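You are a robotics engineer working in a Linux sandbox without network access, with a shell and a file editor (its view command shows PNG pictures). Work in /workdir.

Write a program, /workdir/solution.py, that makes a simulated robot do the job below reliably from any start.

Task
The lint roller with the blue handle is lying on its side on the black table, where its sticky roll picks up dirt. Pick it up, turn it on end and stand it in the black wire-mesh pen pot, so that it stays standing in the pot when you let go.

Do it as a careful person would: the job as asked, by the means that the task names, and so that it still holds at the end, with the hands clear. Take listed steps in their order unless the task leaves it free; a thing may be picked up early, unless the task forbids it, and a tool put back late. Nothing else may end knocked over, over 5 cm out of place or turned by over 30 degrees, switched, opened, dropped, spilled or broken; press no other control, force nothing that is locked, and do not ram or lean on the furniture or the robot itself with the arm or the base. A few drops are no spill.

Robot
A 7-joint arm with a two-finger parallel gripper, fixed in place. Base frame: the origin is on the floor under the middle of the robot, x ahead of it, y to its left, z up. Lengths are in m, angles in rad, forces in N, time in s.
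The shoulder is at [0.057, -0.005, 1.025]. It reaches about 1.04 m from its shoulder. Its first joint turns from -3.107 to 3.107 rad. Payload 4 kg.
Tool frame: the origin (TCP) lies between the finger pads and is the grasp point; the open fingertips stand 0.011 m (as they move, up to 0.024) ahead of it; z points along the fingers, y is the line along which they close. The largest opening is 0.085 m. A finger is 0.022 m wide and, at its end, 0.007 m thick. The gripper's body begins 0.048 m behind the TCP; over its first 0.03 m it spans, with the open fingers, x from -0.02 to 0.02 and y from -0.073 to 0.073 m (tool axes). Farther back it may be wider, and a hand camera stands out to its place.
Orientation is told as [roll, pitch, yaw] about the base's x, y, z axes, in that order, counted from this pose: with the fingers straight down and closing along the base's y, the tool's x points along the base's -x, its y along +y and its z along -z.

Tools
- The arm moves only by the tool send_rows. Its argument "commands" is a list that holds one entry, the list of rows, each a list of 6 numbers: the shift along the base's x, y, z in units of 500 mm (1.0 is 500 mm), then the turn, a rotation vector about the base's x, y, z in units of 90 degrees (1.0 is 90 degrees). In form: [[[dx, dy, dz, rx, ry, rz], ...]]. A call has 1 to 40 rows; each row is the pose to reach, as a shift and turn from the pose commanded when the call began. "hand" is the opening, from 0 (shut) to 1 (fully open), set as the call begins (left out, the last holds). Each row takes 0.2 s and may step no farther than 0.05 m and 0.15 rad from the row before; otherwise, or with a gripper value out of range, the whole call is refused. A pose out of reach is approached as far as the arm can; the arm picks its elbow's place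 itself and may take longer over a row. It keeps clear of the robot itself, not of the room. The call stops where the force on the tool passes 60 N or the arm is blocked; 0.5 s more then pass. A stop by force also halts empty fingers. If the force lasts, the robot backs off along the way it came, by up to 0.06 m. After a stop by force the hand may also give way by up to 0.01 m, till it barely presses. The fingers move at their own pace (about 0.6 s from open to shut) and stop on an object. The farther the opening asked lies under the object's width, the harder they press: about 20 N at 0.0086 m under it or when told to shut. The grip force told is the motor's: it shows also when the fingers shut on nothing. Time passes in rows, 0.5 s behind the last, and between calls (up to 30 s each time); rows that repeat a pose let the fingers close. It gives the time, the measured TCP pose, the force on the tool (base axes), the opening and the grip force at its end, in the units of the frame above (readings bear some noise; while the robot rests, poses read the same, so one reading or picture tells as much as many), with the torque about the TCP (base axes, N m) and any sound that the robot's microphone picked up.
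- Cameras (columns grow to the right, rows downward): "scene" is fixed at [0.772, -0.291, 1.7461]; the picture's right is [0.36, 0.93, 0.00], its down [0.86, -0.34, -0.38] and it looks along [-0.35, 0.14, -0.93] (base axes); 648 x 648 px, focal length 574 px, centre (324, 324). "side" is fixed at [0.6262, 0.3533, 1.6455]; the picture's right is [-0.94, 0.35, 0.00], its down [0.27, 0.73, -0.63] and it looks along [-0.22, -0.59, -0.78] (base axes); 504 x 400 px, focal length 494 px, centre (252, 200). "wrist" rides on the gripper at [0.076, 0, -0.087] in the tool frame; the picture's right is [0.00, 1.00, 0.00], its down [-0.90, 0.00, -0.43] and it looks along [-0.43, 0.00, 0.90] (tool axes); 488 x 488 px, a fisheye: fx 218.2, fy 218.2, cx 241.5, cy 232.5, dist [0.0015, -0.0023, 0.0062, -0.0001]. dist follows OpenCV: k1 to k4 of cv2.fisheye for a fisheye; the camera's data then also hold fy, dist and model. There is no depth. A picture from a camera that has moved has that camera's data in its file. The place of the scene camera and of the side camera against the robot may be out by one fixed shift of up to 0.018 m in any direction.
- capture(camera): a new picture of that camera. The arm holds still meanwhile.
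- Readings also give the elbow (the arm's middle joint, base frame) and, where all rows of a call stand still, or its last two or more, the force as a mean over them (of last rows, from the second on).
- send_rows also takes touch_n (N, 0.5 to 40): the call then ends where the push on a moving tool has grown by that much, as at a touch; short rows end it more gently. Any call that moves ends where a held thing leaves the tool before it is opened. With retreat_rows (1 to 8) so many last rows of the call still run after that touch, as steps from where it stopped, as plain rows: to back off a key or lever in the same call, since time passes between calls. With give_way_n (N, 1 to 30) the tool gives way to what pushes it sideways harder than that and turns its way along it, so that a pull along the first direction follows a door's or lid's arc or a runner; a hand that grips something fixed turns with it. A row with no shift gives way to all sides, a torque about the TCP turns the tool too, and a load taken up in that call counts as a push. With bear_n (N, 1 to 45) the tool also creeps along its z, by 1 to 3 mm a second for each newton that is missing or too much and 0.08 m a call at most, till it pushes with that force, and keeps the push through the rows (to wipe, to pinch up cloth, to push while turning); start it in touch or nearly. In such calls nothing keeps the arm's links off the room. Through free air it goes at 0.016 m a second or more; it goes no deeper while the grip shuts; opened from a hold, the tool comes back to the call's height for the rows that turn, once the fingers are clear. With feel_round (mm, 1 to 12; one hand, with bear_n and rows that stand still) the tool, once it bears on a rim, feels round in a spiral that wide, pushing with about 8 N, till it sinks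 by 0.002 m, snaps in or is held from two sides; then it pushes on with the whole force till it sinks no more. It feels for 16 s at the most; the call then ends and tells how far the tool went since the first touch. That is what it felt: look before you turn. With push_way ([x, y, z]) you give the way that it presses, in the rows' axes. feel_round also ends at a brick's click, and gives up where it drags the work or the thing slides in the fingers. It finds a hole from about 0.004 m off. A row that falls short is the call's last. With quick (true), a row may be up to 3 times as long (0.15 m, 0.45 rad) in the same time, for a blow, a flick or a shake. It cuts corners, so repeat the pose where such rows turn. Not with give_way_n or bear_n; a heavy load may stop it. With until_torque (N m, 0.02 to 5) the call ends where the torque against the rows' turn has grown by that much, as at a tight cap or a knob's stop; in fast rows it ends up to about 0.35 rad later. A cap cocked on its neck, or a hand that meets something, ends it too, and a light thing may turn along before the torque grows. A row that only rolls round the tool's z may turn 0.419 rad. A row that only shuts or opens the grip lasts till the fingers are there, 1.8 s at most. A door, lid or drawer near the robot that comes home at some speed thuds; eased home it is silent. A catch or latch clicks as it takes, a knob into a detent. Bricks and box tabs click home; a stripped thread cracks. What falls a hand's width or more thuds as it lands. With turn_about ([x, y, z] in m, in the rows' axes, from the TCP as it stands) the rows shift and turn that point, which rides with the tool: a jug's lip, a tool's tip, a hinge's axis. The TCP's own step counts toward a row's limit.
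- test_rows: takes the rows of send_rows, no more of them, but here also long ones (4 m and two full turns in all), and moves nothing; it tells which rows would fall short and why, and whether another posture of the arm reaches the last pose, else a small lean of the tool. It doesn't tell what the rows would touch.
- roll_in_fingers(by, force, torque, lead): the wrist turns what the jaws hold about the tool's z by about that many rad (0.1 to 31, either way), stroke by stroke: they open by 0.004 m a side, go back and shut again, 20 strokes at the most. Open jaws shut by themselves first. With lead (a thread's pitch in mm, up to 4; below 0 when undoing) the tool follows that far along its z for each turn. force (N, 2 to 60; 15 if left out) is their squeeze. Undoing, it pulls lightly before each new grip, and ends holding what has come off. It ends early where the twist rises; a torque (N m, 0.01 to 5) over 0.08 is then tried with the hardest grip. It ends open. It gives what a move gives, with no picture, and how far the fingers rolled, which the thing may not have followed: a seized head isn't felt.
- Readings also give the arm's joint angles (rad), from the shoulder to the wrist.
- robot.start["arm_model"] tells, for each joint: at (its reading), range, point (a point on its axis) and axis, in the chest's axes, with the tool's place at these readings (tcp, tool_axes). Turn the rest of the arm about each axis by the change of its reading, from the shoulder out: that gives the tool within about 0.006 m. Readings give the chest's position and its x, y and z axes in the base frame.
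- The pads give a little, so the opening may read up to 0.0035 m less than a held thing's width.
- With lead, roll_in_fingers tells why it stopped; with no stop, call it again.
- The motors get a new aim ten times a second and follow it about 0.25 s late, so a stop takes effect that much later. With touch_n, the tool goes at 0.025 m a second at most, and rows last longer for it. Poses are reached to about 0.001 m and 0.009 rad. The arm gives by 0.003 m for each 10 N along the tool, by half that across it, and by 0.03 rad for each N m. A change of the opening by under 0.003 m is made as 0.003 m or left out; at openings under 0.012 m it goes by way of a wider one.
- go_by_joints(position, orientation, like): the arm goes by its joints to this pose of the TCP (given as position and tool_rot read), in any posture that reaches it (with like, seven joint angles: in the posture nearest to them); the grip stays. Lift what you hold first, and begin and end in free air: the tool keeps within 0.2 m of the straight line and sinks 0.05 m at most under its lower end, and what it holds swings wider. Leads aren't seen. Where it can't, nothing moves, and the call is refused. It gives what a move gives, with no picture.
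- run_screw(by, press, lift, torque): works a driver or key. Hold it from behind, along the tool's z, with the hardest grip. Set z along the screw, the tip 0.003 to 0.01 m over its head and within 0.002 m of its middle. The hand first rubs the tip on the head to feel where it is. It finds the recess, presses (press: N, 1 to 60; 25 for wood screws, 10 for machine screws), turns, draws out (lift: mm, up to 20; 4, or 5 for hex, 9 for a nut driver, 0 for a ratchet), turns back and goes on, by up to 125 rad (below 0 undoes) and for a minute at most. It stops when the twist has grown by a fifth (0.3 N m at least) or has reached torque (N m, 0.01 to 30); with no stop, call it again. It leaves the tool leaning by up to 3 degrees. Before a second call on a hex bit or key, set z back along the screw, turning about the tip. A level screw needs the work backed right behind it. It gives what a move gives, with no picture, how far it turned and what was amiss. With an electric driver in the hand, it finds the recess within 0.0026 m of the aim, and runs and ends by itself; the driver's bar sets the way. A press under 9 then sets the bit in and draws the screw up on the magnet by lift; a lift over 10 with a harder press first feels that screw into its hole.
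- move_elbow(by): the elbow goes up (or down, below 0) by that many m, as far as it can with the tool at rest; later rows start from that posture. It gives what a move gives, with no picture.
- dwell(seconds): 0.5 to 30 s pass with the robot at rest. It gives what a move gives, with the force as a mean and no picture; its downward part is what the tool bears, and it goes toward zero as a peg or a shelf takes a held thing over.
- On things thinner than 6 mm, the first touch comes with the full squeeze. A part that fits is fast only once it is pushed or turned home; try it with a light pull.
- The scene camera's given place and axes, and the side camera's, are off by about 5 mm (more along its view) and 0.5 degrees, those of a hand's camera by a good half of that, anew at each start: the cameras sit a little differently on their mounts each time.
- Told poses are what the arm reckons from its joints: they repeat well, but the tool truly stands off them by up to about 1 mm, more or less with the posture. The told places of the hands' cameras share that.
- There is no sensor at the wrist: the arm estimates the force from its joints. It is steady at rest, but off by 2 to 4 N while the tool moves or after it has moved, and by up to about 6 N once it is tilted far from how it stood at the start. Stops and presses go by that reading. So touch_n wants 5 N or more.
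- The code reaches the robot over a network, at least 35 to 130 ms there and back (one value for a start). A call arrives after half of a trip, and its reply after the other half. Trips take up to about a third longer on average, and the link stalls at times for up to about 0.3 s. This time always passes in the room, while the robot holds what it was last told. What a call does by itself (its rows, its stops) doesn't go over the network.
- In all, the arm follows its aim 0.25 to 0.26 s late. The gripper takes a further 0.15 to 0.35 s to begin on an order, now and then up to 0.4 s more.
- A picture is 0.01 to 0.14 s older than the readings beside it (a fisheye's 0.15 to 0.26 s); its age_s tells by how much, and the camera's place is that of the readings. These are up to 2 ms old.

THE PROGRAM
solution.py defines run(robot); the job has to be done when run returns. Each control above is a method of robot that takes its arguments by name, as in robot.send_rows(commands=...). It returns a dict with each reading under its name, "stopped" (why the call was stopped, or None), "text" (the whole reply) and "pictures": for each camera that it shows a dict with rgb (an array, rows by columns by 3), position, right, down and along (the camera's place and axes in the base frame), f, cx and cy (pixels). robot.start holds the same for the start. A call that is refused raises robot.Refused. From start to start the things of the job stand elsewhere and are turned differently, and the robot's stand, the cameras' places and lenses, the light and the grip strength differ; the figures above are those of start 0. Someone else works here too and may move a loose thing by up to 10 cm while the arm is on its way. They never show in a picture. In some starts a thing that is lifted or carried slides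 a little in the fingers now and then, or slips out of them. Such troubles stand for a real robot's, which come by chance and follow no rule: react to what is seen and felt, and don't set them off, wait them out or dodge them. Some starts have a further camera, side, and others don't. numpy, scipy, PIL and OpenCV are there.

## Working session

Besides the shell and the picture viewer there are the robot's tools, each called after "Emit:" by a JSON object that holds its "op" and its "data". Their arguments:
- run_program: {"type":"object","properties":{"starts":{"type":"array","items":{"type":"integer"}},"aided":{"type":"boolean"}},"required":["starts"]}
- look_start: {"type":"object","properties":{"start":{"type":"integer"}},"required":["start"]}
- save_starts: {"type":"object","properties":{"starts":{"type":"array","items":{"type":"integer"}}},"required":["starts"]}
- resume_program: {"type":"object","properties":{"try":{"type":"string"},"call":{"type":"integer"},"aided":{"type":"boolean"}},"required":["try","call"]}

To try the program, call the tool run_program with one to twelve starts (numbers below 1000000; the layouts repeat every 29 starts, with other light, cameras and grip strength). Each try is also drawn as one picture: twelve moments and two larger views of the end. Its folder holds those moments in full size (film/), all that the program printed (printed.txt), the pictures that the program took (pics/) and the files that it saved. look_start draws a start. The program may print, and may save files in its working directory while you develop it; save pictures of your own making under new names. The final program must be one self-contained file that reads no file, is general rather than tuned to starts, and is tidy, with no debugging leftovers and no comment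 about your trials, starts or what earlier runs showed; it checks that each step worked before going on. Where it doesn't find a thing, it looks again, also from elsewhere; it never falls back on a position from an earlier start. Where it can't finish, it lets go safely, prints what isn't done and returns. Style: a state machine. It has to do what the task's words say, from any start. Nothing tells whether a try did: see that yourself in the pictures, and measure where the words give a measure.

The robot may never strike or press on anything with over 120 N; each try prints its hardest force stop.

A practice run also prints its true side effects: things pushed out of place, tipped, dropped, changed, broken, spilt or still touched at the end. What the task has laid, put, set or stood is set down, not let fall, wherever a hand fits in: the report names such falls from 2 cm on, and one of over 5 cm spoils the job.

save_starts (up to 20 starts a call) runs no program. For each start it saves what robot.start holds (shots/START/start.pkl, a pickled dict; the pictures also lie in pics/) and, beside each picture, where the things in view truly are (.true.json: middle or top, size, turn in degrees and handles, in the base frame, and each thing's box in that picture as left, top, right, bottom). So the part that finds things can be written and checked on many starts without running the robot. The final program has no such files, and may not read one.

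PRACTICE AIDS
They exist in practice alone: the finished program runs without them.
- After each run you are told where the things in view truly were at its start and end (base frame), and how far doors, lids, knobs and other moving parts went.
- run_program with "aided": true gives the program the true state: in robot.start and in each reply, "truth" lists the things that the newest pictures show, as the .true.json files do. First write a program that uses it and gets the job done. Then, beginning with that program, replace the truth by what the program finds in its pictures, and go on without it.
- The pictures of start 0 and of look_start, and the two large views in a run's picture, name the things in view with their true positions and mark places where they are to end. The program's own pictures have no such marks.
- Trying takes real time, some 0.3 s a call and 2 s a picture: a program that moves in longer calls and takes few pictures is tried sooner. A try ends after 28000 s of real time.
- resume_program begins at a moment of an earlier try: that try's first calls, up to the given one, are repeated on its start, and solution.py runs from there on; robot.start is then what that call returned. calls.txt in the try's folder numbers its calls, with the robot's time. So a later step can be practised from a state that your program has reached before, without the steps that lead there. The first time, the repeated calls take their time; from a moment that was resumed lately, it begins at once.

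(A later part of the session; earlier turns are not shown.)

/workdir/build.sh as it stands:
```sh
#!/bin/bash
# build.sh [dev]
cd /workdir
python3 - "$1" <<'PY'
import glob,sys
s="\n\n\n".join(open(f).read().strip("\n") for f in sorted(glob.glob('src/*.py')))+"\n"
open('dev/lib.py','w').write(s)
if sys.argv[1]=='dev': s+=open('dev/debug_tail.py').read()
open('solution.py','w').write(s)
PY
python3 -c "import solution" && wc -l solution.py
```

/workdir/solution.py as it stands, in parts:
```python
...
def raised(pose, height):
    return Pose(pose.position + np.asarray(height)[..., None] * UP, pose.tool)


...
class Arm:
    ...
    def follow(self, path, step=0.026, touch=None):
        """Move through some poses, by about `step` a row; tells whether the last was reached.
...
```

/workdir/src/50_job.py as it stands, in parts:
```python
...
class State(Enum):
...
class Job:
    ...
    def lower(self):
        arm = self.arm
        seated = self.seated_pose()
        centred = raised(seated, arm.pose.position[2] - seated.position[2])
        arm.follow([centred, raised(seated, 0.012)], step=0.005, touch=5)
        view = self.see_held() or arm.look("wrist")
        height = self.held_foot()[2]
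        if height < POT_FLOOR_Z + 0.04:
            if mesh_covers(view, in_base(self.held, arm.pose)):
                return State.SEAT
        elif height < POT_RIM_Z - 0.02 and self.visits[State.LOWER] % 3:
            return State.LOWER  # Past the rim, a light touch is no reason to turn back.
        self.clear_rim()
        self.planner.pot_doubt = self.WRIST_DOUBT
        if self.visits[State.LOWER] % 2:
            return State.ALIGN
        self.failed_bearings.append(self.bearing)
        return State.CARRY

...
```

```bash
cd /workdir && ./build.sh && cmp solution.py final_030.py; for f in runs/029_start308 runs/024_start272 runs/025_start282 runs/031_start340; do echo "=== $f"; awk '/^CARRY/{p=1} p' $f/trace.txt | cut -c1-210 | head -70; done
```

```text
1445 solution.py
=== runs/029_start308
CARRY 
   #26 send_rows 11 {} t 42.7 p [ 0.504 -0.017  1.028] F [0.2, -3.7, -1.0] w 0.022 42.7 q [0.86 0.77 0.76 1.4  0.4  1.52 1.14]  
ALIGN 
      find_held_roller station -36.6 lean 33.9 side 0.3 off -9.4
      find_pot wrist ok score 0.39 at [ 0.508 -0.027]
   #29 send_rows 3 {} t 44.7 p [ 0.511 -0.018  1.028] F [-0.5, -1.9, -0.9] w 0.022 42.7 q [0.84 0.78 0.76 1.38 0.4  1.53 1.15]  
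ALIGN 
      find_held_roller station -36.7 lean 34.3 side 0.2 off -8.9
      find_pot wrist ok score 0.36 at [ 0.508 -0.03 ]
LOWER 
   #32 send_rows 25 {'touch_n': 5} t 49.8 p [ 0.51  -0.021  0.96 ] F [-0.1, -2.8, -0.3] w 0.022 43.1 q [0.83 0.87 0.73 1.46 0.36 1.4  1.07] stopped in row 18: the force on the tool changed by as much as was ask
      find_held_roller station -36.7 lean 34.0 side 0.3 off -9.3
   #34 send_rows 9 {} t 52.8 p [ 0.51  -0.021  1.028] F [1.3, -1.6, -1.6] w 0.022 42.8 q [0.84 0.78 0.75 1.38 0.41 1.52 1.14]  
ALIGN 
      find_held_roller station -36.7 lean 34.3 side 0.3 off -8.5
      find_pot wrist ok score 0.38 at [ 0.508 -0.03 ]
LOWER 
   #37 send_rows 24 {'touch_n': 5} t 58.0 p [ 0.51  -0.022  0.953] F [-1.3, -1.5, 0.3] w 0.022 42.7 q [0.83 0.87 0.72 1.47 0.35 1.38 1.06] stopped in row 19: the force on the tool changed by as much as was aske
      find_held_roller station -36.6 lean 34.1 side 0.3 off -9.3
   #39 send_rows 10 {} t 61.1 p [ 0.51  -0.022  1.028] F [-0.7, -1.9, -1.7] w 0.022 42.2 q [0.83 0.77 0.74 1.39 0.41 1.52 1.14]  
CARRY 
   #41 send_rows 15 {} t 65.0 p [ 0.504 -0.021  1.027] F [-1.6, -2.4, -0.3] w 0.022 42.9 q [1.12 0.42 0.75 1.99 0.89 0.95 1.08]  
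ALIGN 
      find_held_roller station -36.8 lean 33.9 side 0.3 off -9.1
      find_pot wrist ok score 0.59 at [ 0.506 -0.026]
LOWER 
   #44 send_rows 25 {'touch_n': 5} t 70.7 p [ 0.502 -0.017  0.947] F [0.0, -4.5, -0.3] w 0.022 43.4 q [1.1  0.62 0.74 2.08 0.92 0.75 0.87] stopped in row 21: the force on the tool changed by as much as was aske
      find_held_roller station -36.8 lean 34.0 side 0.2 off -8.7
   #46 send_rows 11 {} t 74.2 p [ 0.501 -0.018  1.028] F [-2.2, -3.4, 0.4] w 0.0216 43.0 q [1.13 0.42 0.74 2.   0.9  0.97 1.06]  
ALIGN 
      find_held_roller station -36.5 lean 34.3 side 0.2 off -8.2
      find_pot wrist ok score 0.61 at [ 0.506 -0.026]
LOWER 
   #49 send_rows 25 {'touch_n': 5} t 80.7 p [ 0.502 -0.018  0.92 ] F [0.6, -2.4, 1.6] w 0.0216 42.7 q [1.09 0.68 0.73 2.11 0.95 0.68 0.8 ]  
      find_held_roller station -36.5 lean 34.1 side 0.2 off -8.9
SEAT 
   #51 send_rows 5 {'touch_n': 5} t 82.9 p [ 0.502 -0.018  0.916] F [-0.8, -2.7, 2.2] w 0.0216 43.0 q [1.08 0.7  0.73 2.1  0.94 0.68 0.8 ]  
   #52 send_rows 17 {'touch_n': 5} t 85.9 p [ 0.502 -0.018  0.91 ] F [0.1, -3.0, 3.3] w 0.0216 43.1 q [1.08 0.71 0.73 2.11 0.94 0.67 0.78] stopped in row 12: the force on the tool changed by as much as was aske
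      find_held_roller station -36.7 lean 34.1 side 0.2 off -8.7
RELEASE 
   #54 send_rows 5 {'hand': 1.0} t 88.9 p [ 0.501 -0.018  0.91 ] F [-2.0, -1.8, 3.0] w 0.0852 0.2 q [1.08 0.71 0.73 2.12 0.96 0.66 0.77]  
   #55 send_rows 12 {} t 92.0 p [0.456 0.061 0.972] F [1.1, -4.0, 0.3] w 0.0852 0.1 q [1.26 0.55 0.64 2.02 0.78 1.02 0.88]  
   #56 send_rows 7 {} t 94.0 p [0.456 0.061 1.032] F [0.9, -3.2, 0.8] w 0.0852 0.1 q [1.3  0.42 0.66 1.94 0.78 1.16 1.  ]  
VERIFY 
   #57 dwell  {} t 95.6 p [0.456 0.061 1.031] F [0.9, -3.3, 0.8] w 0.0852 0.1 q [1.3  0.43 0.66 1.94 0.78 1.16 1.  ]  
      find_potted_roller wrist [ 0.505 -0.026  0.872] [-0.078  0.141 -0.987]
      find_pot wrist ok score 0.51 at [ 0.508 -0.03 ]
=== runs/024_start272
CARRY 
   #68 send_rows 11 {} t 103.2 p [ 0.522 -0.064  1.023] F [0.7, -0.3, -0.4] w 0.0221 28.3 q [-0.68  0.65 -0.06  1.46 -0.8   1.58 -0.89]  
ALIGN 
      find_held_roller station -32.3 lean 34.3 side -0.2 off -3.8
      find_pot wrist ok score 0.62 at [ 0.526 -0.063]
   #71 send_rows 3 {} t 105.1 p [ 0.527 -0.067  1.024] F [0.4, 0.2, -1.8] w 0.0221 28.8 q [-0.68  0.66 -0.06  1.44 -0.8   1.59 -0.9 ]  
ALIGN 
      find_held_roller station -32.4 lean 34.2 side -0.2 off -3.5
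      find_pot wrist ok score 0.64 at [ 0.526 -0.063]
LOWER 
   #74 send_rows 24 {'touch_n': 5} t 107.7 p [ 0.526 -0.066  1.001] F [1.6, 3.5, -1.8] w 0.0221 28.5 q [-0.68  0.69 -0.06  1.47 -0.8   1.55 -0.85] stopped in row 7: the force on the tool changed by as much as w
      find_held_roller station -32.5 lean 34.2 side -0.2 off -3.5
   #76 send_rows 5 {} t 109.8 p [ 0.526 -0.067  1.024] F [1.2, 0.7, -2.5] w 0.0221 29.0 q [-0.68  0.66 -0.06  1.44 -0.81  1.59 -0.89]  
ALIGN 
      find_held_roller station -32.5 lean 34.0 side -0.2 off -3.9
      find_pot wrist ok score 0.63 at [ 0.526 -0.063]
LOWER 
   #79 send_rows 24 {'touch_n': 5} t 115.9 p [ 0.527 -0.066  0.916] F [1.9, 0.3, -2.0] w 0.0221 28.6 q [-0.68  0.82 -0.05  1.53 -0.81  1.43 -0.71]  
      find_held_roller station -32.7 lean 34.1 side -0.3 off -3.8
SEAT 
   #81 send_rows 5 {'touch_n': 5} t 118.0 p [ 0.527 -0.066  0.912] F [1.8, 1.0, -0.8] w 0.0221 28.9 q [-0.67  0.82 -0.05  1.54 -0.81  1.41 -0.7 ]  
   #82 send_rows 17 {'touch_n': 5} t 121.3 p [ 0.526 -0.067  0.905] F [1.4, 1.1, -1.2] w 0.0221 28.9 q [-0.68  0.84 -0.05  1.54 -0.81  1.4  -0.69] stopped in row 14: the force on the tool changed by as much as 
      find_held_roller station -32.4 lean 34.0 side -0.4 off -4.0
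RELEASE 
   #84 send_rows 5 {'hand': 1.0} t 124.1 p [ 0.526 -0.067  0.905] F [1.3, 0.9, -1.6] w 0.0851 0.0 q [-0.68  0.84 -0.05  1.54 -0.81  1.4  -0.69]  
   #85 send_rows 12 {} t 127.1 p [ 0.511 -0.157  0.966] F [-0.6, 2.1, -2.5] w 0.0851 0.0 q [-0.79  0.83 -0.01  1.3  -0.74  1.67 -0.78]  
   #86 send_rows 7 {} t 129.1 p [ 0.511 -0.156  1.026] F [1.2, 0.3, -0.8] w 0.0851 0.1 q [-0.8   0.76 -0.01  1.23 -0.76  1.78 -0.87]  
VERIFY 
   #87 dwell  {} t 130.7 p [ 0.511 -0.157  1.026] F [1.1, 0.2, -0.8] w 0.0851 0.1 q [-0.8   0.76 -0.01  1.23 -0.76  1.78 -0.87]  
      find_potted_roller wrist [ 0.527 -0.053  0.869] [-0.013 -0.087 -0.996]
      find_pot wrist ok score 0.67 at [ 0.526 -0.062]
=== runs/025_start282
CARRY 
   #39 send_rows 11 {} t 77.1 p [ 0.475 -0.053  1.022] F [2.2, 2.1, 1.9] w 0.0221 21.6 q [0.79 0.66 0.64 1.57 0.51 1.44 1.04]  
ALIGN 
      find_held_roller station -31.6 lean 35.0 side 0.2 off -2.3
      find_pot wrist ok score 0.38 at [ 0.484 -0.068]
   #42 send_rows 4 {} t 79.0 p [ 0.484 -0.066  1.022] F [1.1, 3.6, 1.7] w 0.0221 21.9 q [0.76 0.67 0.64 1.55 0.52 1.43 1.06]  
ALIGN 
      find_held_roller station -31.5 lean 34.9 side 0.3 off -2.6
      find_pot wrist ok score 0.46 at [ 0.484 -0.07 ]
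LOWER 
   #45 send_rows 24 {'touch_n': 5} t 84.3 p [ 0.484 -0.067  0.94 ] F [1.6, 2.0, 2.4] w 0.0221 21.4 q [0.74 0.79 0.61 1.64 0.47 1.26 0.96] stopped in row 21: the force on the tool changed by as much as was asked
      find_held_roller station -31.6 lean 34.8 side 0.3 off -2.4
   #47 send_rows 11 {} t 87.5 p [ 0.484 -0.067  1.022] F [1.9, 3.5, 3.4] w 0.0221 21.9 q [0.75 0.66 0.63 1.56 0.52 1.43 1.06]  
ALIGN 
      find_held_roller station -31.8 lean 34.8 side 0.3 off -2.6
      find_pot wrist ok score 0.42 at [ 0.485 -0.068]
LOWER 
   #50 send_rows 24 {'touch_n': 5} t 93.4 p [ 0.485 -0.066  0.916] F [2.3, 4.6, 2.7] w 0.0221 21.5 q [0.73 0.83 0.59 1.65 0.47 1.22 0.92]  
      find_held_roller station -31.8 lean 34.6 side 0.3 off -2.9
SEAT 
   #52 send_rows 5 {'touch_n': 5} t 95.4 p [ 0.484 -0.065  0.911] F [0.3, 2.8, 2.0] w 0.0221 22.3 q [0.73 0.85 0.59 1.65 0.47 1.22 0.91]  
   #53 send_rows 17 {'touch_n': 5} t 98.8 p [ 0.484 -0.066  0.902] F [1.9, 1.7, 1.6] w 0.0221 21.8 q [0.73 0.86 0.58 1.66 0.46 1.2  0.9 ] stopped in row 14: the force on the tool changed by as much as was asked
      find_held_roller station -31.5 lean 34.5 side 0.4 off -3.0
RELEASE 
   #55 send_rows 5 {'hand': 1.0} t 101.8 p [ 0.484 -0.066  0.902] F [1.9, 1.9, 1.4] w 0.0852 0.1 q [0.73 0.86 0.58 1.66 0.46 1.2  0.9 ]  
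   #56 send_rows 12 {} t 104.7 p [0.5   0.024 0.965] F [0.8, 2.2, 3.1] w 0.0852 0.1 q [0.81 0.84 0.55 1.4  0.42 1.52 0.95]  
   #57 send_rows 7 {} t 106.7 p [0.501 0.024 1.025] F [1.8, 1.4, 3.2] w 0.0852 0.0 q [0.82 0.76 0.58 1.33 0.44 1.63 1.03]  
VERIFY 
   #58 dwell  {} t 108.2 p [0.5   0.024 1.025] F [1.9, 1.7, 3.3] w 0.0852 0.0 q [0.82 0.76 0.58 1.33 0.44 1.63 1.03]  
      find_potted_roller wrist [ 0.483 -0.072  0.869] [ 0.012  0.015 -1.   ]
      find_pot wrist ok score 0.47 at [ 0.484 -0.068]
=== runs/031_start340
CARRY 
   #43 send_rows 11 {} t 67.7 p [ 0.55  -0.107  1.023] F [2.4, 3.5, 2.0] w 0.0 26.8 q [0.56 0.8  0.62 1.27 0.48 1.51 1.17] stopped in row 6: the held thing left the tool; the commanded pose is now the measured 
RECOVER 
   #44 send_rows 5 {'hand': 0.49411764705882355} t 69.8 p [ 0.55  -0.107  1.022] F [2.5, 2.7, 1.2] w 0.0424 0.0 q [0.55 0.8  0.62 1.26 0.47 1.51 1.17]  
   #45 send_rows 6 {} t 71.6 p [ 0.558 -0.075  1.046] F [2.2, 0.5, 1.5] w 0.0424 0.1 q [0.58 0.82 0.61 1.15 0.46 1.62 1.2 ]  
   #46 send_rows 4 {} t 73.0 p [ 0.558 -0.076  1.07 ] F [0.2, 2.2, -1.4] w 0.0424 0.1 q [0.57 0.79 0.61 1.11 0.48 1.67 1.24]  
   #47 dwell  {} t 75.0 p [ 0.558 -0.075  1.07 ] F [0.3, 2.1, -1.6] w 0.0424 0.0 q [0.57 0.79 0.61 1.11 0.48 1.67 1.23]  
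SURVEY 
      find_resting_roller scene [ 0.602 -0.13   0.868] [ 0.  0. -1.]
      find_pot scene ok score 0.75 at [ 0.496 -0.056]
      find_pot wrist ok score 0.50 at [ 0.482 -0.062]
      find_resting_roller wrist [ 0.59  -0.135  0.868] [ 0.  0. -1.]
APPROACH 
   #51 go_by_joints  {} t 78.2 p [ 0.589 -0.05   1.047] F [1.9, 1.4, 0.9] w 0.0424 0.0 q [0.37 0.72 0.   1.24 0.87 1.63 1.05]  
INSPECT 
      find_resting_roller wrist [ 0.588 -0.136  0.868] [ 0.  0. -1.]
      find_pot wrist ok score 0.47 at [ 0.48  -0.063]
TAKE lean 35 bank 270 face 1 pot 1
   #54 send_rows 5 {'hand': 0.49411764705882355} t 80.2 p [ 0.589 -0.05   1.047] F [1.9, 1.4, 1.2] w 0.0424 0.0 q [0.37 0.72 0.01 1.24 0.87 1.63 1.05]  
   #55 send_rows 8 {} t 82.3 p [ 0.588 -0.096  0.926] F [2.2, 4.4, 2.2] w 0.0424 0.2 q [0.3  0.83 0.03 1.44 0.92 1.36 0.85]  
      find_resting_roller wrist [ 0.589 -0.135  0.868] [ 0.  0. -1.]
      find_pot wrist None score 0.26 at [ 0.473 -0.069]
      find_pot scene ok score 0.76 at [ 0.496 -0.056]
   #58 send_rows 11 {'touch_n': 8} t 85.5 p [ 0.588 -0.133  0.9  ] F [2.5, 4.6, 1.6] w 0.0424 0.1 q [0.25 0.86 0.05 1.5  0.96 1.26 0.82]  
   #59 send_rows 5 {'hand': 0.0} t 87.6 p [ 0.588 -0.132  0.9  ] F [2.6, 4.5, 1.6] w 0.0228 36.4 q [0.25 0.86 0.05 1.5  0.96 1.26 0.82]  
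      find_held_roller station -30.1 lean 34.2 side 0.1 off -4.3
LIFT 
   #61 send_rows 9 {} t 90.4 p [ 0.588 -0.132  1.021] F [2.1, 3.5, -0.8] w 0.0228 35.6 q [0.25 0.68 0.04 1.39 0.92 1.44 1.05]  
      find_held_roller station -30.1 lean 34.1 side 0.1 off -4.5
      find_pot wrist ok score 0.28 at [ 0.48  -0.062]
UPEND 
   #64 send_rows 6 {} t 92.9 p [ 0.615 -0.145  1.022] F [2.7, 5.0, -3.1] w 0.0228 35.8 q [0.22 0.74 0.05 1.29 0.92 1.44 1.1 ]  
      find_held_roller station -30.4 lean 34.1 side 0.1 off -4.5
      find_pot wrist None score 0.15 at [ 0.54 -0.12]
      find_pot scene ok score 0.77 at [ 0.496 -0.056]
CARRY 
   #68 send_rows 11 {} t 96.4 p [ 0.479 -0.057  1.021] F [4.0, 3.8, -1.4] w 0.0228 36.1 q [ 0.44  0.54 -0.    1.68  0.85  1.52  0.81]  
ALIGN 
      find_held_roller station -30.0 lean 34.3 side 0.0 off -4.2
      find_pot wrist ok score 0.32 at [ 0.483 -0.062]
   #71 send_rows 3 {} t 98.1 p [ 0.482 -0.058  1.021] F [4.2, 3.6, -0.2] w 0.0228 35.7 q [ 0.44  0.54 -0.    1.68  0.86  1.51  0.8 ]  
ALIGN 
      find_held_roller station -30.0 lean 34.4 side 0.1 off -3.7
      find_pot wrist ok score 0.36 at [ 0.482 -0.062]
LOWER 
   #74 send_rows 24 {'touch_n': 5} t 104.1 p [ 0.483 -0.059  0.914] F [3.1, 2.3, -2.3] w 0.022 35.3 q [0.43 0.72 0.   1.78 0.88 1.32 0.6 ]  
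      find_held_roller station -31.2 lean 31.6 side 0.0 off -3.1
SEAT 
   #76 send_rows 11 {'touch_n': 5} t 107.3 p [ 0.483 -0.058  0.91 ] F [0.3, 1.9, 0.4] w 0.022 36.0 q [0.45 0.76 0.01 1.76 0.89 1.35 0.58]  
   #77 send_rows 17 {'touch_n': 5} t 110.0 p [ 0.482 -0.059  0.905] F [2.5, 3.8, 1.1] w 0.022 35.8 q [0.46 0.77 0.02 1.77 0.9  1.34 0.56] stopped in row 10: the force on the tool changed by as much as was asked
      find_held_roller station -31.0 lean 32.0 side 0.1 off -2.5
RELEASE 
   #79 send_rows 5 {'hand': 1.0} t 112.6 p [ 0.482 -0.059  0.905] F [2.3, 2.9, 0.8] w 0.0852 0.0 q [0.46 0.77 0.02 1.78 0.9  1.34 0.56]  
   #80 send_rows 12 {} t 115.5 p [0.482 0.036 0.962] F [4.0, 3.1, 1.5] w 0.0852 0.0 q [ 0.59  0.74 -0.03  1.56  0.78  1.6   0.65]  
   #81 send_rows 7 {} t 117.5 p [0.482 0.035 1.023] F [2.2, 4.8, -0.2] w 0.0852 0.0 q [ 0.59  0.65 -0.03  1.51  0.79  1.7   0.75]  
VERIFY 
   #82 dwell  {} t 119.1 p [0.482 0.035 1.023] F [2.1, 4.7, -0.2] w 0.0852 0.0 q [ 0.59  0.65 -0.03  1.51  0.79  1.7   0.75]  
      find_potted_roller wrist [ 0.481 -0.069  0.872] [ 0.002  0.054 -0.999]
      find_pot wrist ok score 0.43 at [ 0.483 -0.067]
```

```bash
cd /workdir && cp -r src src_v8 && python3 - <<'E'
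p='src/50_job.py'
s=open(p).read()
old="""        arm.follow([centred, raised(seated, 0.012)], step=0.005, touch=5)
"""
new="""        touch = min(4 + self.visits[State.LOWER], 8)  # The force reading wavers, so each new try allows for more.
        arm.follow([centred, raised(seated, 0.012)], step=0.005, touch=touch)
"""
assert s.count(old)==1
open(p,'w').write(s.replace(old,new))
E
./build.sh && diff final_030.py solution.py; awk 'length>120' solution.py | wc -l
```

```text
1446 solution.py
1380c1380,1381
<         arm.follow([centred, raised(seated, 0.012)], step=0.005, touch=5)
---
>         touch = min(4 + self.visits[State.LOWER], 8)  # The force reading wavers, so each new try allows for more.
>         arm.follow([centred, raised(seated, 0.012)], step=0.005, touch=touch)
0
```

Emit:
{"op": "run_program", "data": {"starts": [342,343,344,345,346,347,348,349,350,351,352,353]}}

```text
start 342: the program ran to its end; ended at 122 s after 81 calls; force stops 0; side effects: none; picture: runs/032_start342/film.png
truly, at the start (base frame, m): lint roller middle [0.774, -0.059, 0.786], turned 18.0 degrees; pen pot middle [0.702, 0.212, 0.809], turned 95.0 degrees
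truly, at the end (base frame, m): lint roller middle [0.703, 0.212, 0.872], turned -132.0 degrees; pen pot middle [0.702, 0.212, 0.809], turned 95.0 degrees; sticky roll middle [0.703, 0.212, 0.818], turned to -3.9 degrees (shut 0.0, open 360.0); wave transfer middle [0.815, 0.195, 0.76], its own corners [[0.77, 0.249, 0.76], [0.761, 0.149, 0.76], [0.86, 0.141, 0.76], [0.869, 0.24, 0.76]], 100% lying open; flower transfer middle [0.82, 0.32, 0.76], its own corners [[0.765, 0.364, 0.76], [0.776, 0.265, 0.76], [0.875, 0.275, 0.76], [0.865, 0.375, 0.76]], 100% lying open; blank fabric patch middle [0.935, 0.265, 0.761], its own corners [[0.892, 0.307, 0.761], [0.898, 0.217, 0.761], [0.978, 0.223, 0.761], [0.972, 0.312, 0.761]], 100% lying open
truly, parts that move: sticky roll turns from 0 (shut) to 360 (open) degrees: 0 at the start, -3.9 to 0.4 on the way, -3.9 at the end
Done: the lint roller stands in the pen pot.

start 343: the program ran to its end; ended at 101 s after 53 calls; force stops 0; side effects: none; picture: runs/032_start343/film.png
truly, at the start (base frame, m): lint roller middle [0.604, 0.125, 0.786], turned 180.0 degrees; pen pot middle [0.432, 0.086, 0.809], turned 104.0 degrees; sticky roll middle [0.55, 0.125, 0.786], turned to 0.0 degrees (shut 0.0, open 360.0)
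truly, at the end (base frame, m): lint roller middle [0.431, 0.087, 0.872], turned -55.0 degrees; pen pot middle [0.432, 0.086, 0.809], turned 104.0 degrees; sticky roll middle [0.431, 0.087, 0.818], turned to 0.1 degrees (shut 0.0, open 360.0); wave transfer middle [0.715, 0.195, 0.76], its own corners [[0.67, 0.249, 0.76], [0.661, 0.149, 0.76], [0.76, 0.141, 0.76], [0.769, 0.24, 0.76]], 100% lying open
truly, parts that move: sticky roll turns from 0 (shut) to 360 (open) degrees: 0 at the start, -0.9 to 0.3 on the way, 0.1 at the end
Done: the lint roller stands in the pen pot.

start 344: the program ran to its end; ended at 148 s after 113 calls; force stops 0; side effects: none; picture: runs/032_start344/film.png
truly, at the start (base frame, m): lint roller middle [0.739, 0.043, 0.786], turned 97.0 degrees; pen pot middle [0.51, 0.135, 0.809], turned -152.0 degrees
truly, at the end (base frame, m): lint roller middle [0.541, 0.124, 0.843], turned -24.0 degrees; pen pot middle [0.469, 0.149, 0.809], turned -156.0 degrees; wave transfer middle [0.764, 0.146, 0.76], its own corners [[0.718, 0.199, 0.76], [0.711, 0.1, 0.76], [0.81, 0.092, 0.76], [0.818, 0.192, 0.76]], 100% lying open; flower transfer middle [0.77, 0.27, 0.76], its own corners [[0.715, 0.314, 0.76], [0.726, 0.215, 0.76], [0.825, 0.225, 0.76], [0.815, 0.325, 0.76]], 100% lying open; sticky roll middle [0.581, 0.106, 0.81], turned to 9.1 degrees (shut 0.0, open 360.0); blank fabric patch middle [0.885, 0.215, 0.761], its own corners [[0.842, 0.257, 0.761], [0.848, 0.167, 0.761], [0.928, 0.173, 0.761], [0.922, 0.262, 0.761]], 100% lying open; heat tape roll middle [0.925, 0.335, 0.767], turned -90.0 degrees; blank photo plate middle [0.8, 0.42, 0.761], turned -87.0 degrees
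truly, parts that move: sticky roll turns from 0 (shut) to 360 (open) degrees: 0 at the start, -7.6 to 9.1 on the way, 9.1 at the end
Done: the lint roller stands in the pen pot.

start 345: the program ran to its end; ended at 76 s after 41 calls; force stops 0; side effects: none; picture: runs/032_start345/film.png
truly, at the start (base frame, m): lint roller middle [0.794, 0.066, 0.786], turned 3.0 degrees; pen pot middle [0.58, -0.113, 0.809], turned -15.0 degrees
truly, at the end (base frame, m): lint roller middle [0.58, -0.114, 0.872], turned 180.0 degrees; pen pot middle [0.58, -0.113, 0.809], turned -15.0 degrees; sticky roll middle [0.58, -0.114, 0.818], turned to -0.3 degrees (shut 0.0, open 360.0)
truly, parts that move: sticky roll turns from 0 (shut) to 360 (open) degrees: 0 at the start, -0.4 to 1.1 on the way, -0.3 at the end
Done: the lint roller stands in the pen pot.

start 346: the program ran to its end; ended at 96 s after 51 calls; force stops 0; side effects: none; picture: runs/032_start346/film.png
truly, at the start (base frame, m): lint roller middle [0.74, -0.182, 0.786], turned -89.0 degrees; pen pot middle [0.639, -0.092, 0.809], turned -167.0 degrees
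truly, at the end (base frame, m): lint roller middle [0.639, -0.09, 0.872], turned 6.0 degrees; pen pot middle [0.639, -0.092, 0.809], turned -167.0 degrees; sticky roll middle [0.639, -0.09, 0.818], turned to 0.3 degrees (shut 0.0, open 360.0)
truly, parts that move: sticky roll turns from 0 (shut) to 360 (open) degrees: 0 at the start, -0.5 to 1.5 on the way, 0.3 at the end
Done: the lint roller stands in the pen pot.

start 347: the program ran to its end; ended at 92 s after 61 calls; force stops 0; side effects: none; picture: runs/032_start347/film.png
truly, at the start (base frame, m): lint roller middle [0.796, -0.184, 0.786], turned 136.0 degrees; pen pot middle [0.55, -0.031, 0.809], turned 133.0 degrees
truly, at the end (base frame, m): lint roller middle [0.548, -0.032, 0.872], turned -155.0 degrees; pen pot middle [0.55, -0.031, 0.809], turned 133.0 degrees; sticky roll middle [0.548, -0.032, 0.818], turned to -1.2 degrees (shut 0.0, open 360.0); wave transfer middle [0.815, 0.145, 0.76], its own corners [[0.77, 0.199, 0.76], [0.761, 0.099, 0.76], [0.86, 0.091, 0.76], [0.869, 0.19, 0.76]], 100% lying open; flower transfer middle [0.82, 0.27, 0.76], its own corners [[0.765, 0.314, 0.76], [0.776, 0.215, 0.76], [0.875, 0.225, 0.76], [0.865, 0.325, 0.76]], 100% lying open
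truly, parts that move: sticky roll turns from 0 (shut) to 360 (open) degrees: 0 at the start, -1.7 to 0.2 on the way, -1.2 at the end
Done: the lint roller stands in the pen pot.

start 348: the program ran to its end; ended at 75 s after 41 calls; force stops 0; side effects: none; picture: runs/032_start348/film.png
truly, at the start (base frame, m): lint roller middle [0.753, -0.159, 0.786], turned 52.0 degrees; pen pot middle [0.446, -0.014, 0.809], turned -127.0 degrees
truly, at the end (base frame, m): lint roller middle [0.445, -0.017, 0.872], turned 78.0 degrees; pen pot middle [0.446, -0.013, 0.809], turned -127.0 degrees; sticky roll middle [0.445, -0.017, 0.818], turned to -0.5 degrees (shut 0.0, open 360.0); wave transfer middle [0.765, 0.145, 0.76], its own corners [[0.72, 0.199, 0.76], [0.711, 0.099, 0.76], [0.81, 0.091, 0.76], [0.819, 0.19, 0.76]], 100% lying open; flower transfer middle [0.77, 0.27, 0.76], its own corners [[0.715, 0.314, 0.76], [0.726, 0.215, 0.76], [0.825, 0.225, 0.76], [0.815, 0.325, 0.76]], 100% lying open
truly, parts that move: sticky roll turns from 0 (shut) to 360 (open) degrees: 0 at the start, -0.5 to 1.7 on the way, -0.5 at the end
Done: the lint roller stands in the pen pot.

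start 349: the program ran to its end; ended at 153 s after 114 calls; force stops 0; side effects: none; picture: runs/032_start349/film.png
truly, at the start (base frame, m): lint roller middle [-0.041, -0.753, 0.786], turned -167.0 degrees; pen pot middle [0.201, -0.471, 0.809], turned -50.0 degrees
truly, at the end (base frame, m): lint roller middle [0.205, -0.47, 0.872], turned 134.0 degrees; pen pot middle [0.201, -0.471, 0.809], turned -50.0 degrees; sticky roll middle [0.205, -0.47, 0.818], turned to 104.7 degrees (shut 0.0, open 360.0); wave transfer middle [0.195, -0.615, 0.76], its own corners [[0.249, -0.57, 0.76], [0.15, -0.561, 0.76], [0.141, -0.66, 0.76], [0.24, -0.669, 0.76]], 100% lying open; flower transfer middle [0.32, -0.62, 0.76], its own corners [[0.364, -0.565, 0.76], [0.265, -0.576, 0.76], [0.276, -0.675, 0.76], [0.375, -0.664, 0.76]], 100% lying open; blank fabric patch middle [0.265, -0.735, 0.761], its own corners [[0.307, -0.692, 0.761], [0.217, -0.698, 0.761], [0.223, -0.778, 0.761], [0.313, -0.772, 0.761]], 100% lying open
truly, parts that move: sticky roll turns from 0 (shut) to 360 (open) degrees: 0.1 at the start, 0.1 to 106 on the way, 104.7 at the end
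Done: the lint roller stands in the pen pot.

start 350: the program ran to its end; ended at 214 s after 141 calls; force stops 0; side effects: none; picture: runs/032_start350/film.png
truly, at the start (base frame, m): lint roller middle [0.796, -0.168, 0.786], turned 126.0 degrees; pen pot middle [0.614, 0.098, 0.809], turned -71.0 degrees
truly, at the end (base frame, m): lint roller middle [0.613, 0.097, 0.872], turned 43.0 degrees; pen pot middle [0.614, 0.098, 0.809], turned -71.0 degrees; sticky roll middle [0.613, 0.097, 0.818], turned to -22.9 degrees (shut 0.0, open 360.0); wave transfer middle [0.765, 0.145, 0.76], its own corners [[0.72, 0.199, 0.76], [0.711, 0.099, 0.76], [0.81, 0.091, 0.76], [0.819, 0.19, 0.76]], 100% lying open; flower transfer middle [0.77, 0.27, 0.76], its own corners [[0.715, 0.314, 0.76], [0.726, 0.215, 0.76], [0.825, 0.225, 0.76], [0.815, 0.325, 0.76]], 100% lying open
truly, parts that move: sticky roll turns from 0 (shut) to 360 (open) degrees: 0 at the start, -25 to 0.6 on the way, -22.9 at the end
Done: the lint roller stands in the pen pot.

start 351: the program ran to its end; ended at 93 s after 57 calls; force stops 0; side effects: none; picture: runs/032_start351/film.png
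truly, at the start (base frame, m): lint roller middle [0.718, 0.111, 0.786], turned 116.0 degrees; pen pot middle [0.299, 0.227, 0.809], turned -106.0 degrees; sticky roll middle [0.694, 0.159, 0.786], turned to 0.0 degrees (shut 0.0, open 360.0); wave transfer middle [0.565, 0.345, 0.76], its own corners [[0.52, 0.399, 0.76], [0.511, 0.299, 0.76], [0.611, 0.291, 0.76], [0.619, 0.39, 0.76]], 100% lying open; flower transfer middle [0.57, 0.47, 0.76], its own corners [[0.515, 0.514, 0.76], [0.526, 0.415, 0.76], [0.625, 0.425, 0.76], [0.615, 0.525, 0.76]], 100% lying open; blank fabric patch middle [0.685, 0.415, 0.761], its own corners [[0.642, 0.457, 0.761], [0.648, 0.367, 0.761], [0.728, 0.373, 0.761], [0.722, 0.463, 0.761]], 100% lying open
truly, at the end (base frame, m): lint roller middle [0.298, 0.23, 0.872], turned 19.0 degrees; pen pot middle [0.299, 0.227, 0.809], turned -106.0 degrees; sticky roll middle [0.298, 0.23, 0.818], turned to -12.7 degrees (shut 0.0, open 360.0); wave transfer middle [0.565, 0.345, 0.76], its own corners [[0.52, 0.399, 0.76], [0.511, 0.299, 0.76], [0.611, 0.291, 0.76], [0.619, 0.39, 0.76]], 100% lying open
truly, parts that move: sticky roll turns from 0 (shut) to 360 (open) degrees: 0 at the start, -12.7 to 0 on the way, -12.7 at the end
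Done: the lint roller stands in the pen pot.

start 352: the program ran to its end; ended at 104 s after 58 calls; force stops 0; side effects: none; picture: runs/032_start352/film.png
truly, at the start (base frame, m): lint roller middle [0.82, 0.087, 0.786], turned 104.0 degrees; pen pot middle [0.639, -0.111, 0.809], turned 13.0 degrees
truly, at the end (base frame, m): lint roller middle [0.639, -0.111, 0.872], turned -152.0 degrees; pen pot middle [0.639, -0.111, 0.809], turned 13.0 degrees; sticky roll middle [0.639, -0.111, 0.818], turned to -3.3 degrees (shut 0.0, open 360.0); wave transfer middle [0.765, 0.145, 0.76], its own corners [[0.719, 0.199, 0.76], [0.711, 0.099, 0.76], [0.811, 0.091, 0.76], [0.819, 0.191, 0.76]], 100% lying open; flower transfer middle [0.77, 0.27, 0.76], its own corners [[0.715, 0.314, 0.76], [0.726, 0.215, 0.76], [0.825, 0.226, 0.76], [0.814, 0.325, 0.76]], 100% lying open; blank fabric patch middle [0.885, 0.215, 0.761], its own corners [[0.842, 0.257, 0.761], [0.848, 0.167, 0.761], [0.928, 0.173, 0.761], [0.922, 0.263, 0.761]], 100% lying open
truly, parts that move: sticky roll turns from 0 (shut) to 360 (open) degrees: 0 at the start, -3.3 to 1.4 on the way, -3.3 at the end
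Done: the lint roller stands in the pen pot.

start 353: the program ran to its end; ended at 127 s after 80 calls; force stops 0; side effects: none; picture: runs/032_start353/film.png
truly, at the start (base frame, m): lint roller middle [0.894, 0.125, 0.786], turned -137.0 degrees; pen pot middle [0.641, -0.075, 0.809], turned -109.0 degrees
truly, at the end (base frame, m): lint roller middle [0.64, -0.074, 0.872], turned 84.0 degrees; pen pot middle [0.641, -0.075, 0.809], turned -109.0 degrees; sticky roll middle [0.64, -0.074, 0.818], turned to 0.6 degrees (shut 0.0, open 360.0); wave transfer middle [0.815, 0.195, 0.76], its own corners [[0.77, 0.249, 0.76], [0.761, 0.149, 0.76], [0.86, 0.141, 0.76], [0.869, 0.24, 0.76]], 100% lying open
truly, parts that move: sticky roll turns from 0 (shut) to 360 (open) degrees: 0 at the start, -12.5 to 2.6 on the way, 0.6 at the end
Done: the lint roller stands in the pen pot.
```

View /workdir/runs/032_start344/film.png

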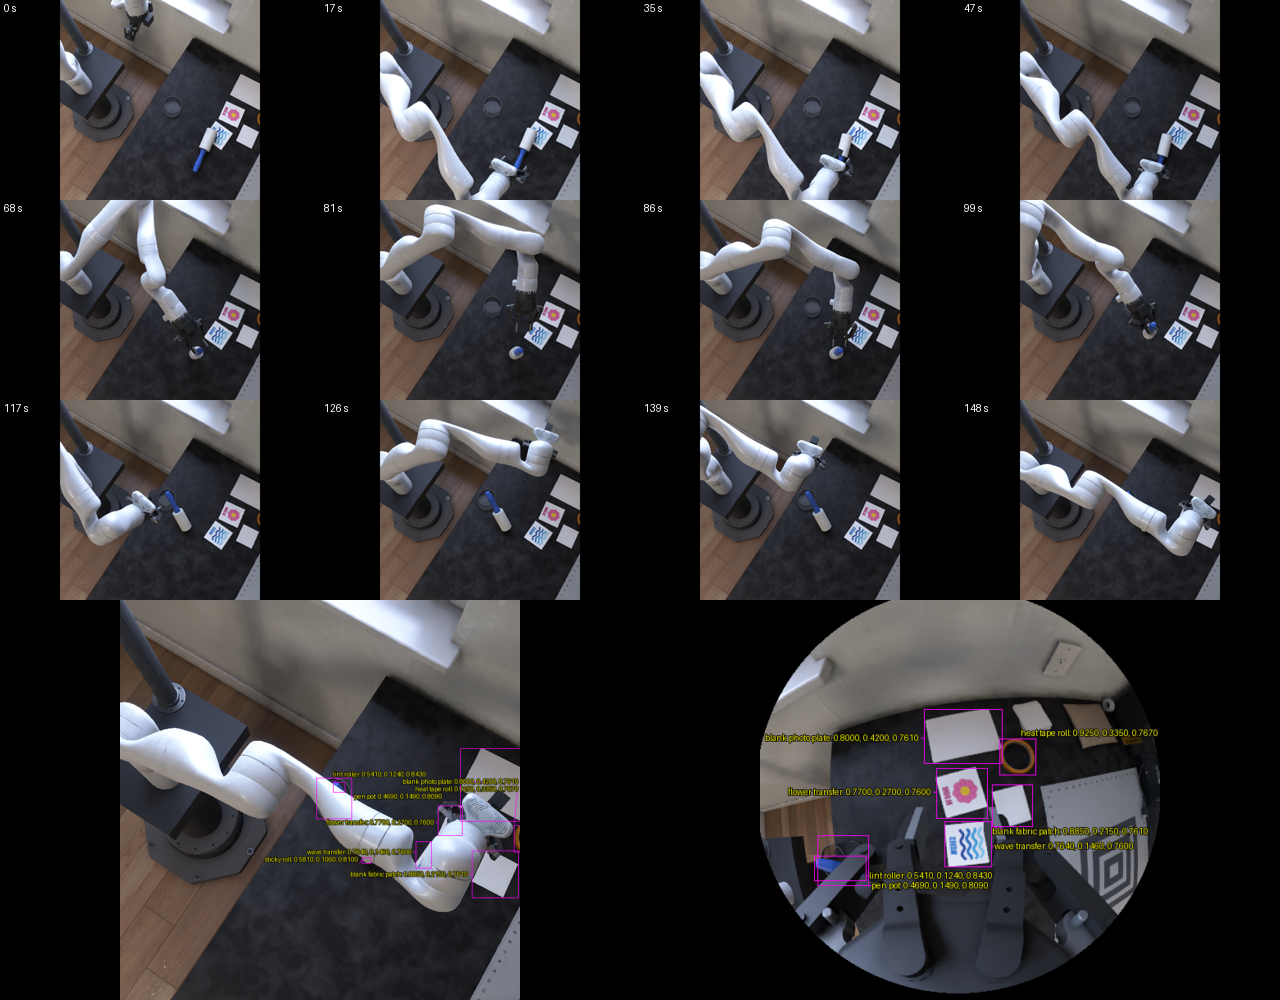

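```bash
cd /workdir && awk '{printf "%s:%s@%s ", $1, substr($4,1,4), $2} END{print ""}' runs/032_start344/calls.txt; ls runs/032_start344/pics | grep png | tr '\n' ' '; for s in 342 343 345 346 347 348 349 350 351 352 353; do echo; echo "== $s"; awk '{printf "%s ", substr($4,1,4)} END{print ""}' runs/032_start$s/calls.txt; done
```

```text
1:go_b@6.2 2:test@6.3 3:capt@6.4 4:send@11.5 5:capt@11.7 6:send@16.8 7:capt@16.9 8:go_b@18.4 9:test@18.5 10:capt@18.7 11:send@20.9 12:send@23.1 13:capt@23.2 14:send@26.2 15:send@28.5 16:capt@28.6 17:send@31.3 18:send@33.3 19:send@35.1 20:send@37.5 21:dwel@39.6 22:capt@39.7 23:capt@39.9 24:capt@40.0 25:go_b@42.5 26:test@42.6 27:capt@42.7 28:send@44.5 29:send@46.7 30:capt@46.9 31:capt@47.2 32:send@50.1 33:send@52.1 34:capt@52.2 35:send@55.0 36:capt@55.1 37:test@56.0 38:send@61.0 39:send@65.7 40:send@67.9 41:send@69.7 42:send@71.3 43:dwel@73.5 44:capt@73.6 45:capt@73.7 46:capt@73.8 47:go_b@81.2 48:test@81.3 49:capt@81.4 50:capt@82.0 51:send@83.7 52:send@85.9 53:capt@86.0 54:capt@86.3 55:send@89.4 56:send@91.7 57:capt@91.8 58:send@94.0 59:capt@94.1 60:capt@94.7 61:test@95.1 62:send@98.7 63:capt@98.8 64:capt@99.4 65:capt@99.6 66:test@99.8 67:send@101.7 68:send@103.9 69:send@105.7 70:send@107.1 71:dwel@109.2 72:capt@109.4 73:capt@109.5 74:capt@109.6 75:go_b@116.6 76:capt@116.7 77:capt@116.8 78:capt@117.0 79:send@118.8 80:go_b@121.2 81:capt@121.3 82:capt@121.4 83:capt@121.5 84:send@123.3 85:go_b@126.3 86:capt@126.4 87:capt@126.5 88:capt@126.7 89:send@128.3 90:go_b@130.8 91:capt@130.9 92:capt@131.0 93:capt@131.2 94:send@132.9 95:go_b@134.3 96:capt@134.4 97:capt@134.6 98:capt@134.7 99:send@136.5 100:go_b@138.6 101:capt@138.8 102:capt@138.9 103:capt@139.0 104:send@140.7 105:go_b@144.7 106:capt@144.8 107:capt@144.9 108:capt@145.1 109:dwel@147.8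 110:capt@147.9 111:capt@148.1 112:capt@148.2 
000_scene.png 000_side.png 000_wrist.png 004_wrist.png 007_wrist.png 010_wrist.png 013_wrist.png 017_wrist.png 021_wrist.png 028_scene.png 029_side.png 030_wrist.png 033_wrist.png 037_wrist.png 038_scene.png 041_wrist.png 044_wrist.png 055_scene.png 056_side.png 057_wrist.png 061_wrist.png 062_scene.png 065_wrist.png 066_scene.png 070_wrist.png 072_wrist.png 073_scene.png 076_wrist.png 077_scene.png 078_side.png 086_scene.png 087_side.png 088_wrist.png 092_scene.png 093_side.png 094_wrist.png 097_scene.png 098_side.png 099_wrist.png 102_scene.png 103_side.png 104_wrist.png 107_scene.png 108_side.png 109_wrist.png 112_scene.png 113_side.png 114_wrist.png 117_scene.png 118_side.png 119_wrist.png 122_scene.png 123_side.png 124_wrist.png 126_wrist.png 127_scene.png 128_side.png 
== 342
go_b test capt send capt send capt go_b test capt send send capt capt send send capt send capt capt test send send send send dwel capt capt capt go_b test capt send send capt capt send send capt send capt test send send send send dwel capt capt capt go_b test capt send send capt capt send send capt send capt capt test send capt capt test send capt test send capt send send capt send send send dwel capt 

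== 343
go_b test capt send capt send capt send send capt capt capt send send capt test send send send send send capt go_b test capt send send capt send send capt send capt test send capt test send capt test send capt test send capt send send capt send send send dwel capt 

== 345
go_b test capt send capt send capt capt go_b test capt capt send send capt capt send send capt send capt capt test send send capt capt test send capt test send capt send send capt send send send dwel capt 

== 346
go_b test capt send capt send capt send send capt send send capt test send send send send send capt go_b test capt capt send send capt capt send send capt send capt capt test send capt test send capt test send capt send send capt send send send dwel capt 

== 347
go_b test capt send capt send capt capt capt go_b test capt capt capt send send capt capt capt send send capt test send send send send send capt go_b test capt send send capt send send capt send capt test send capt capt test send capt test send capt test send capt send send capt send send send dwel capt 

== 348
go_b test capt send capt send capt go_b test capt send send capt capt send send capt send capt capt test send capt capt test send capt test send capt test send capt send send capt send send send dwel capt 

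== 349
go_b test capt send capt send capt capt send send capt capt send send capt send send send send dwel capt capt capt go_b test capt capt send send capt capt send send capt send send send send dwel capt capt capt go_b test capt capt send send capt capt send send capt send send send send dwel capt capt capt go_b test capt capt send send capt capt send send capt send send send send dwel capt capt capt go_b test capt capt send send capt capt send send capt send capt capt test send capt test send capt test send capt test send capt send send capt send send send dwel capt 

== 350
go_b test capt send capt send capt capt send send capt capt send send capt test send send send send send capt go_b test capt send send capt send send capt send capt test send send send send dwel capt capt capt go_b test capt send send capt send send capt send send send send dwel capt capt capt go_b test capt send send capt send send capt send capt test send send send send dwel capt capt capt go_b test capt go_b test capt send send capt send send capt send capt test send capt capt test send send send send dwel capt capt capt go_b test capt capt send send capt capt send send capt send capt capt test send capt capt test send capt test send capt test send capt send send capt send send send dwel capt 

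== 351
go_b test capt send capt send capt capt send send capt capt send send capt test send send send send send capt go_b test capt go_b test capt send send capt send send capt send capt test send send capt test send capt test send capt test send capt send send capt send send send dwel capt 

== 352
go_b test capt send capt send capt go_b test capt send send capt capt send send capt test send send send send send capt go_b test capt send send capt send send capt send capt test send send capt capt capt test send capt test send capt test send capt send send capt send send send dwel capt 

== 353
go_b test capt send capt send capt capt go_b test capt capt send send capt capt send send capt test send send send send send capt go_b test capt send send capt capt send send capt send capt test send send send send dwel capt capt capt go_b test capt send send capt capt send send capt send capt test send send capt test send capt test send capt test send capt send send capt send send send dwel capt 
```

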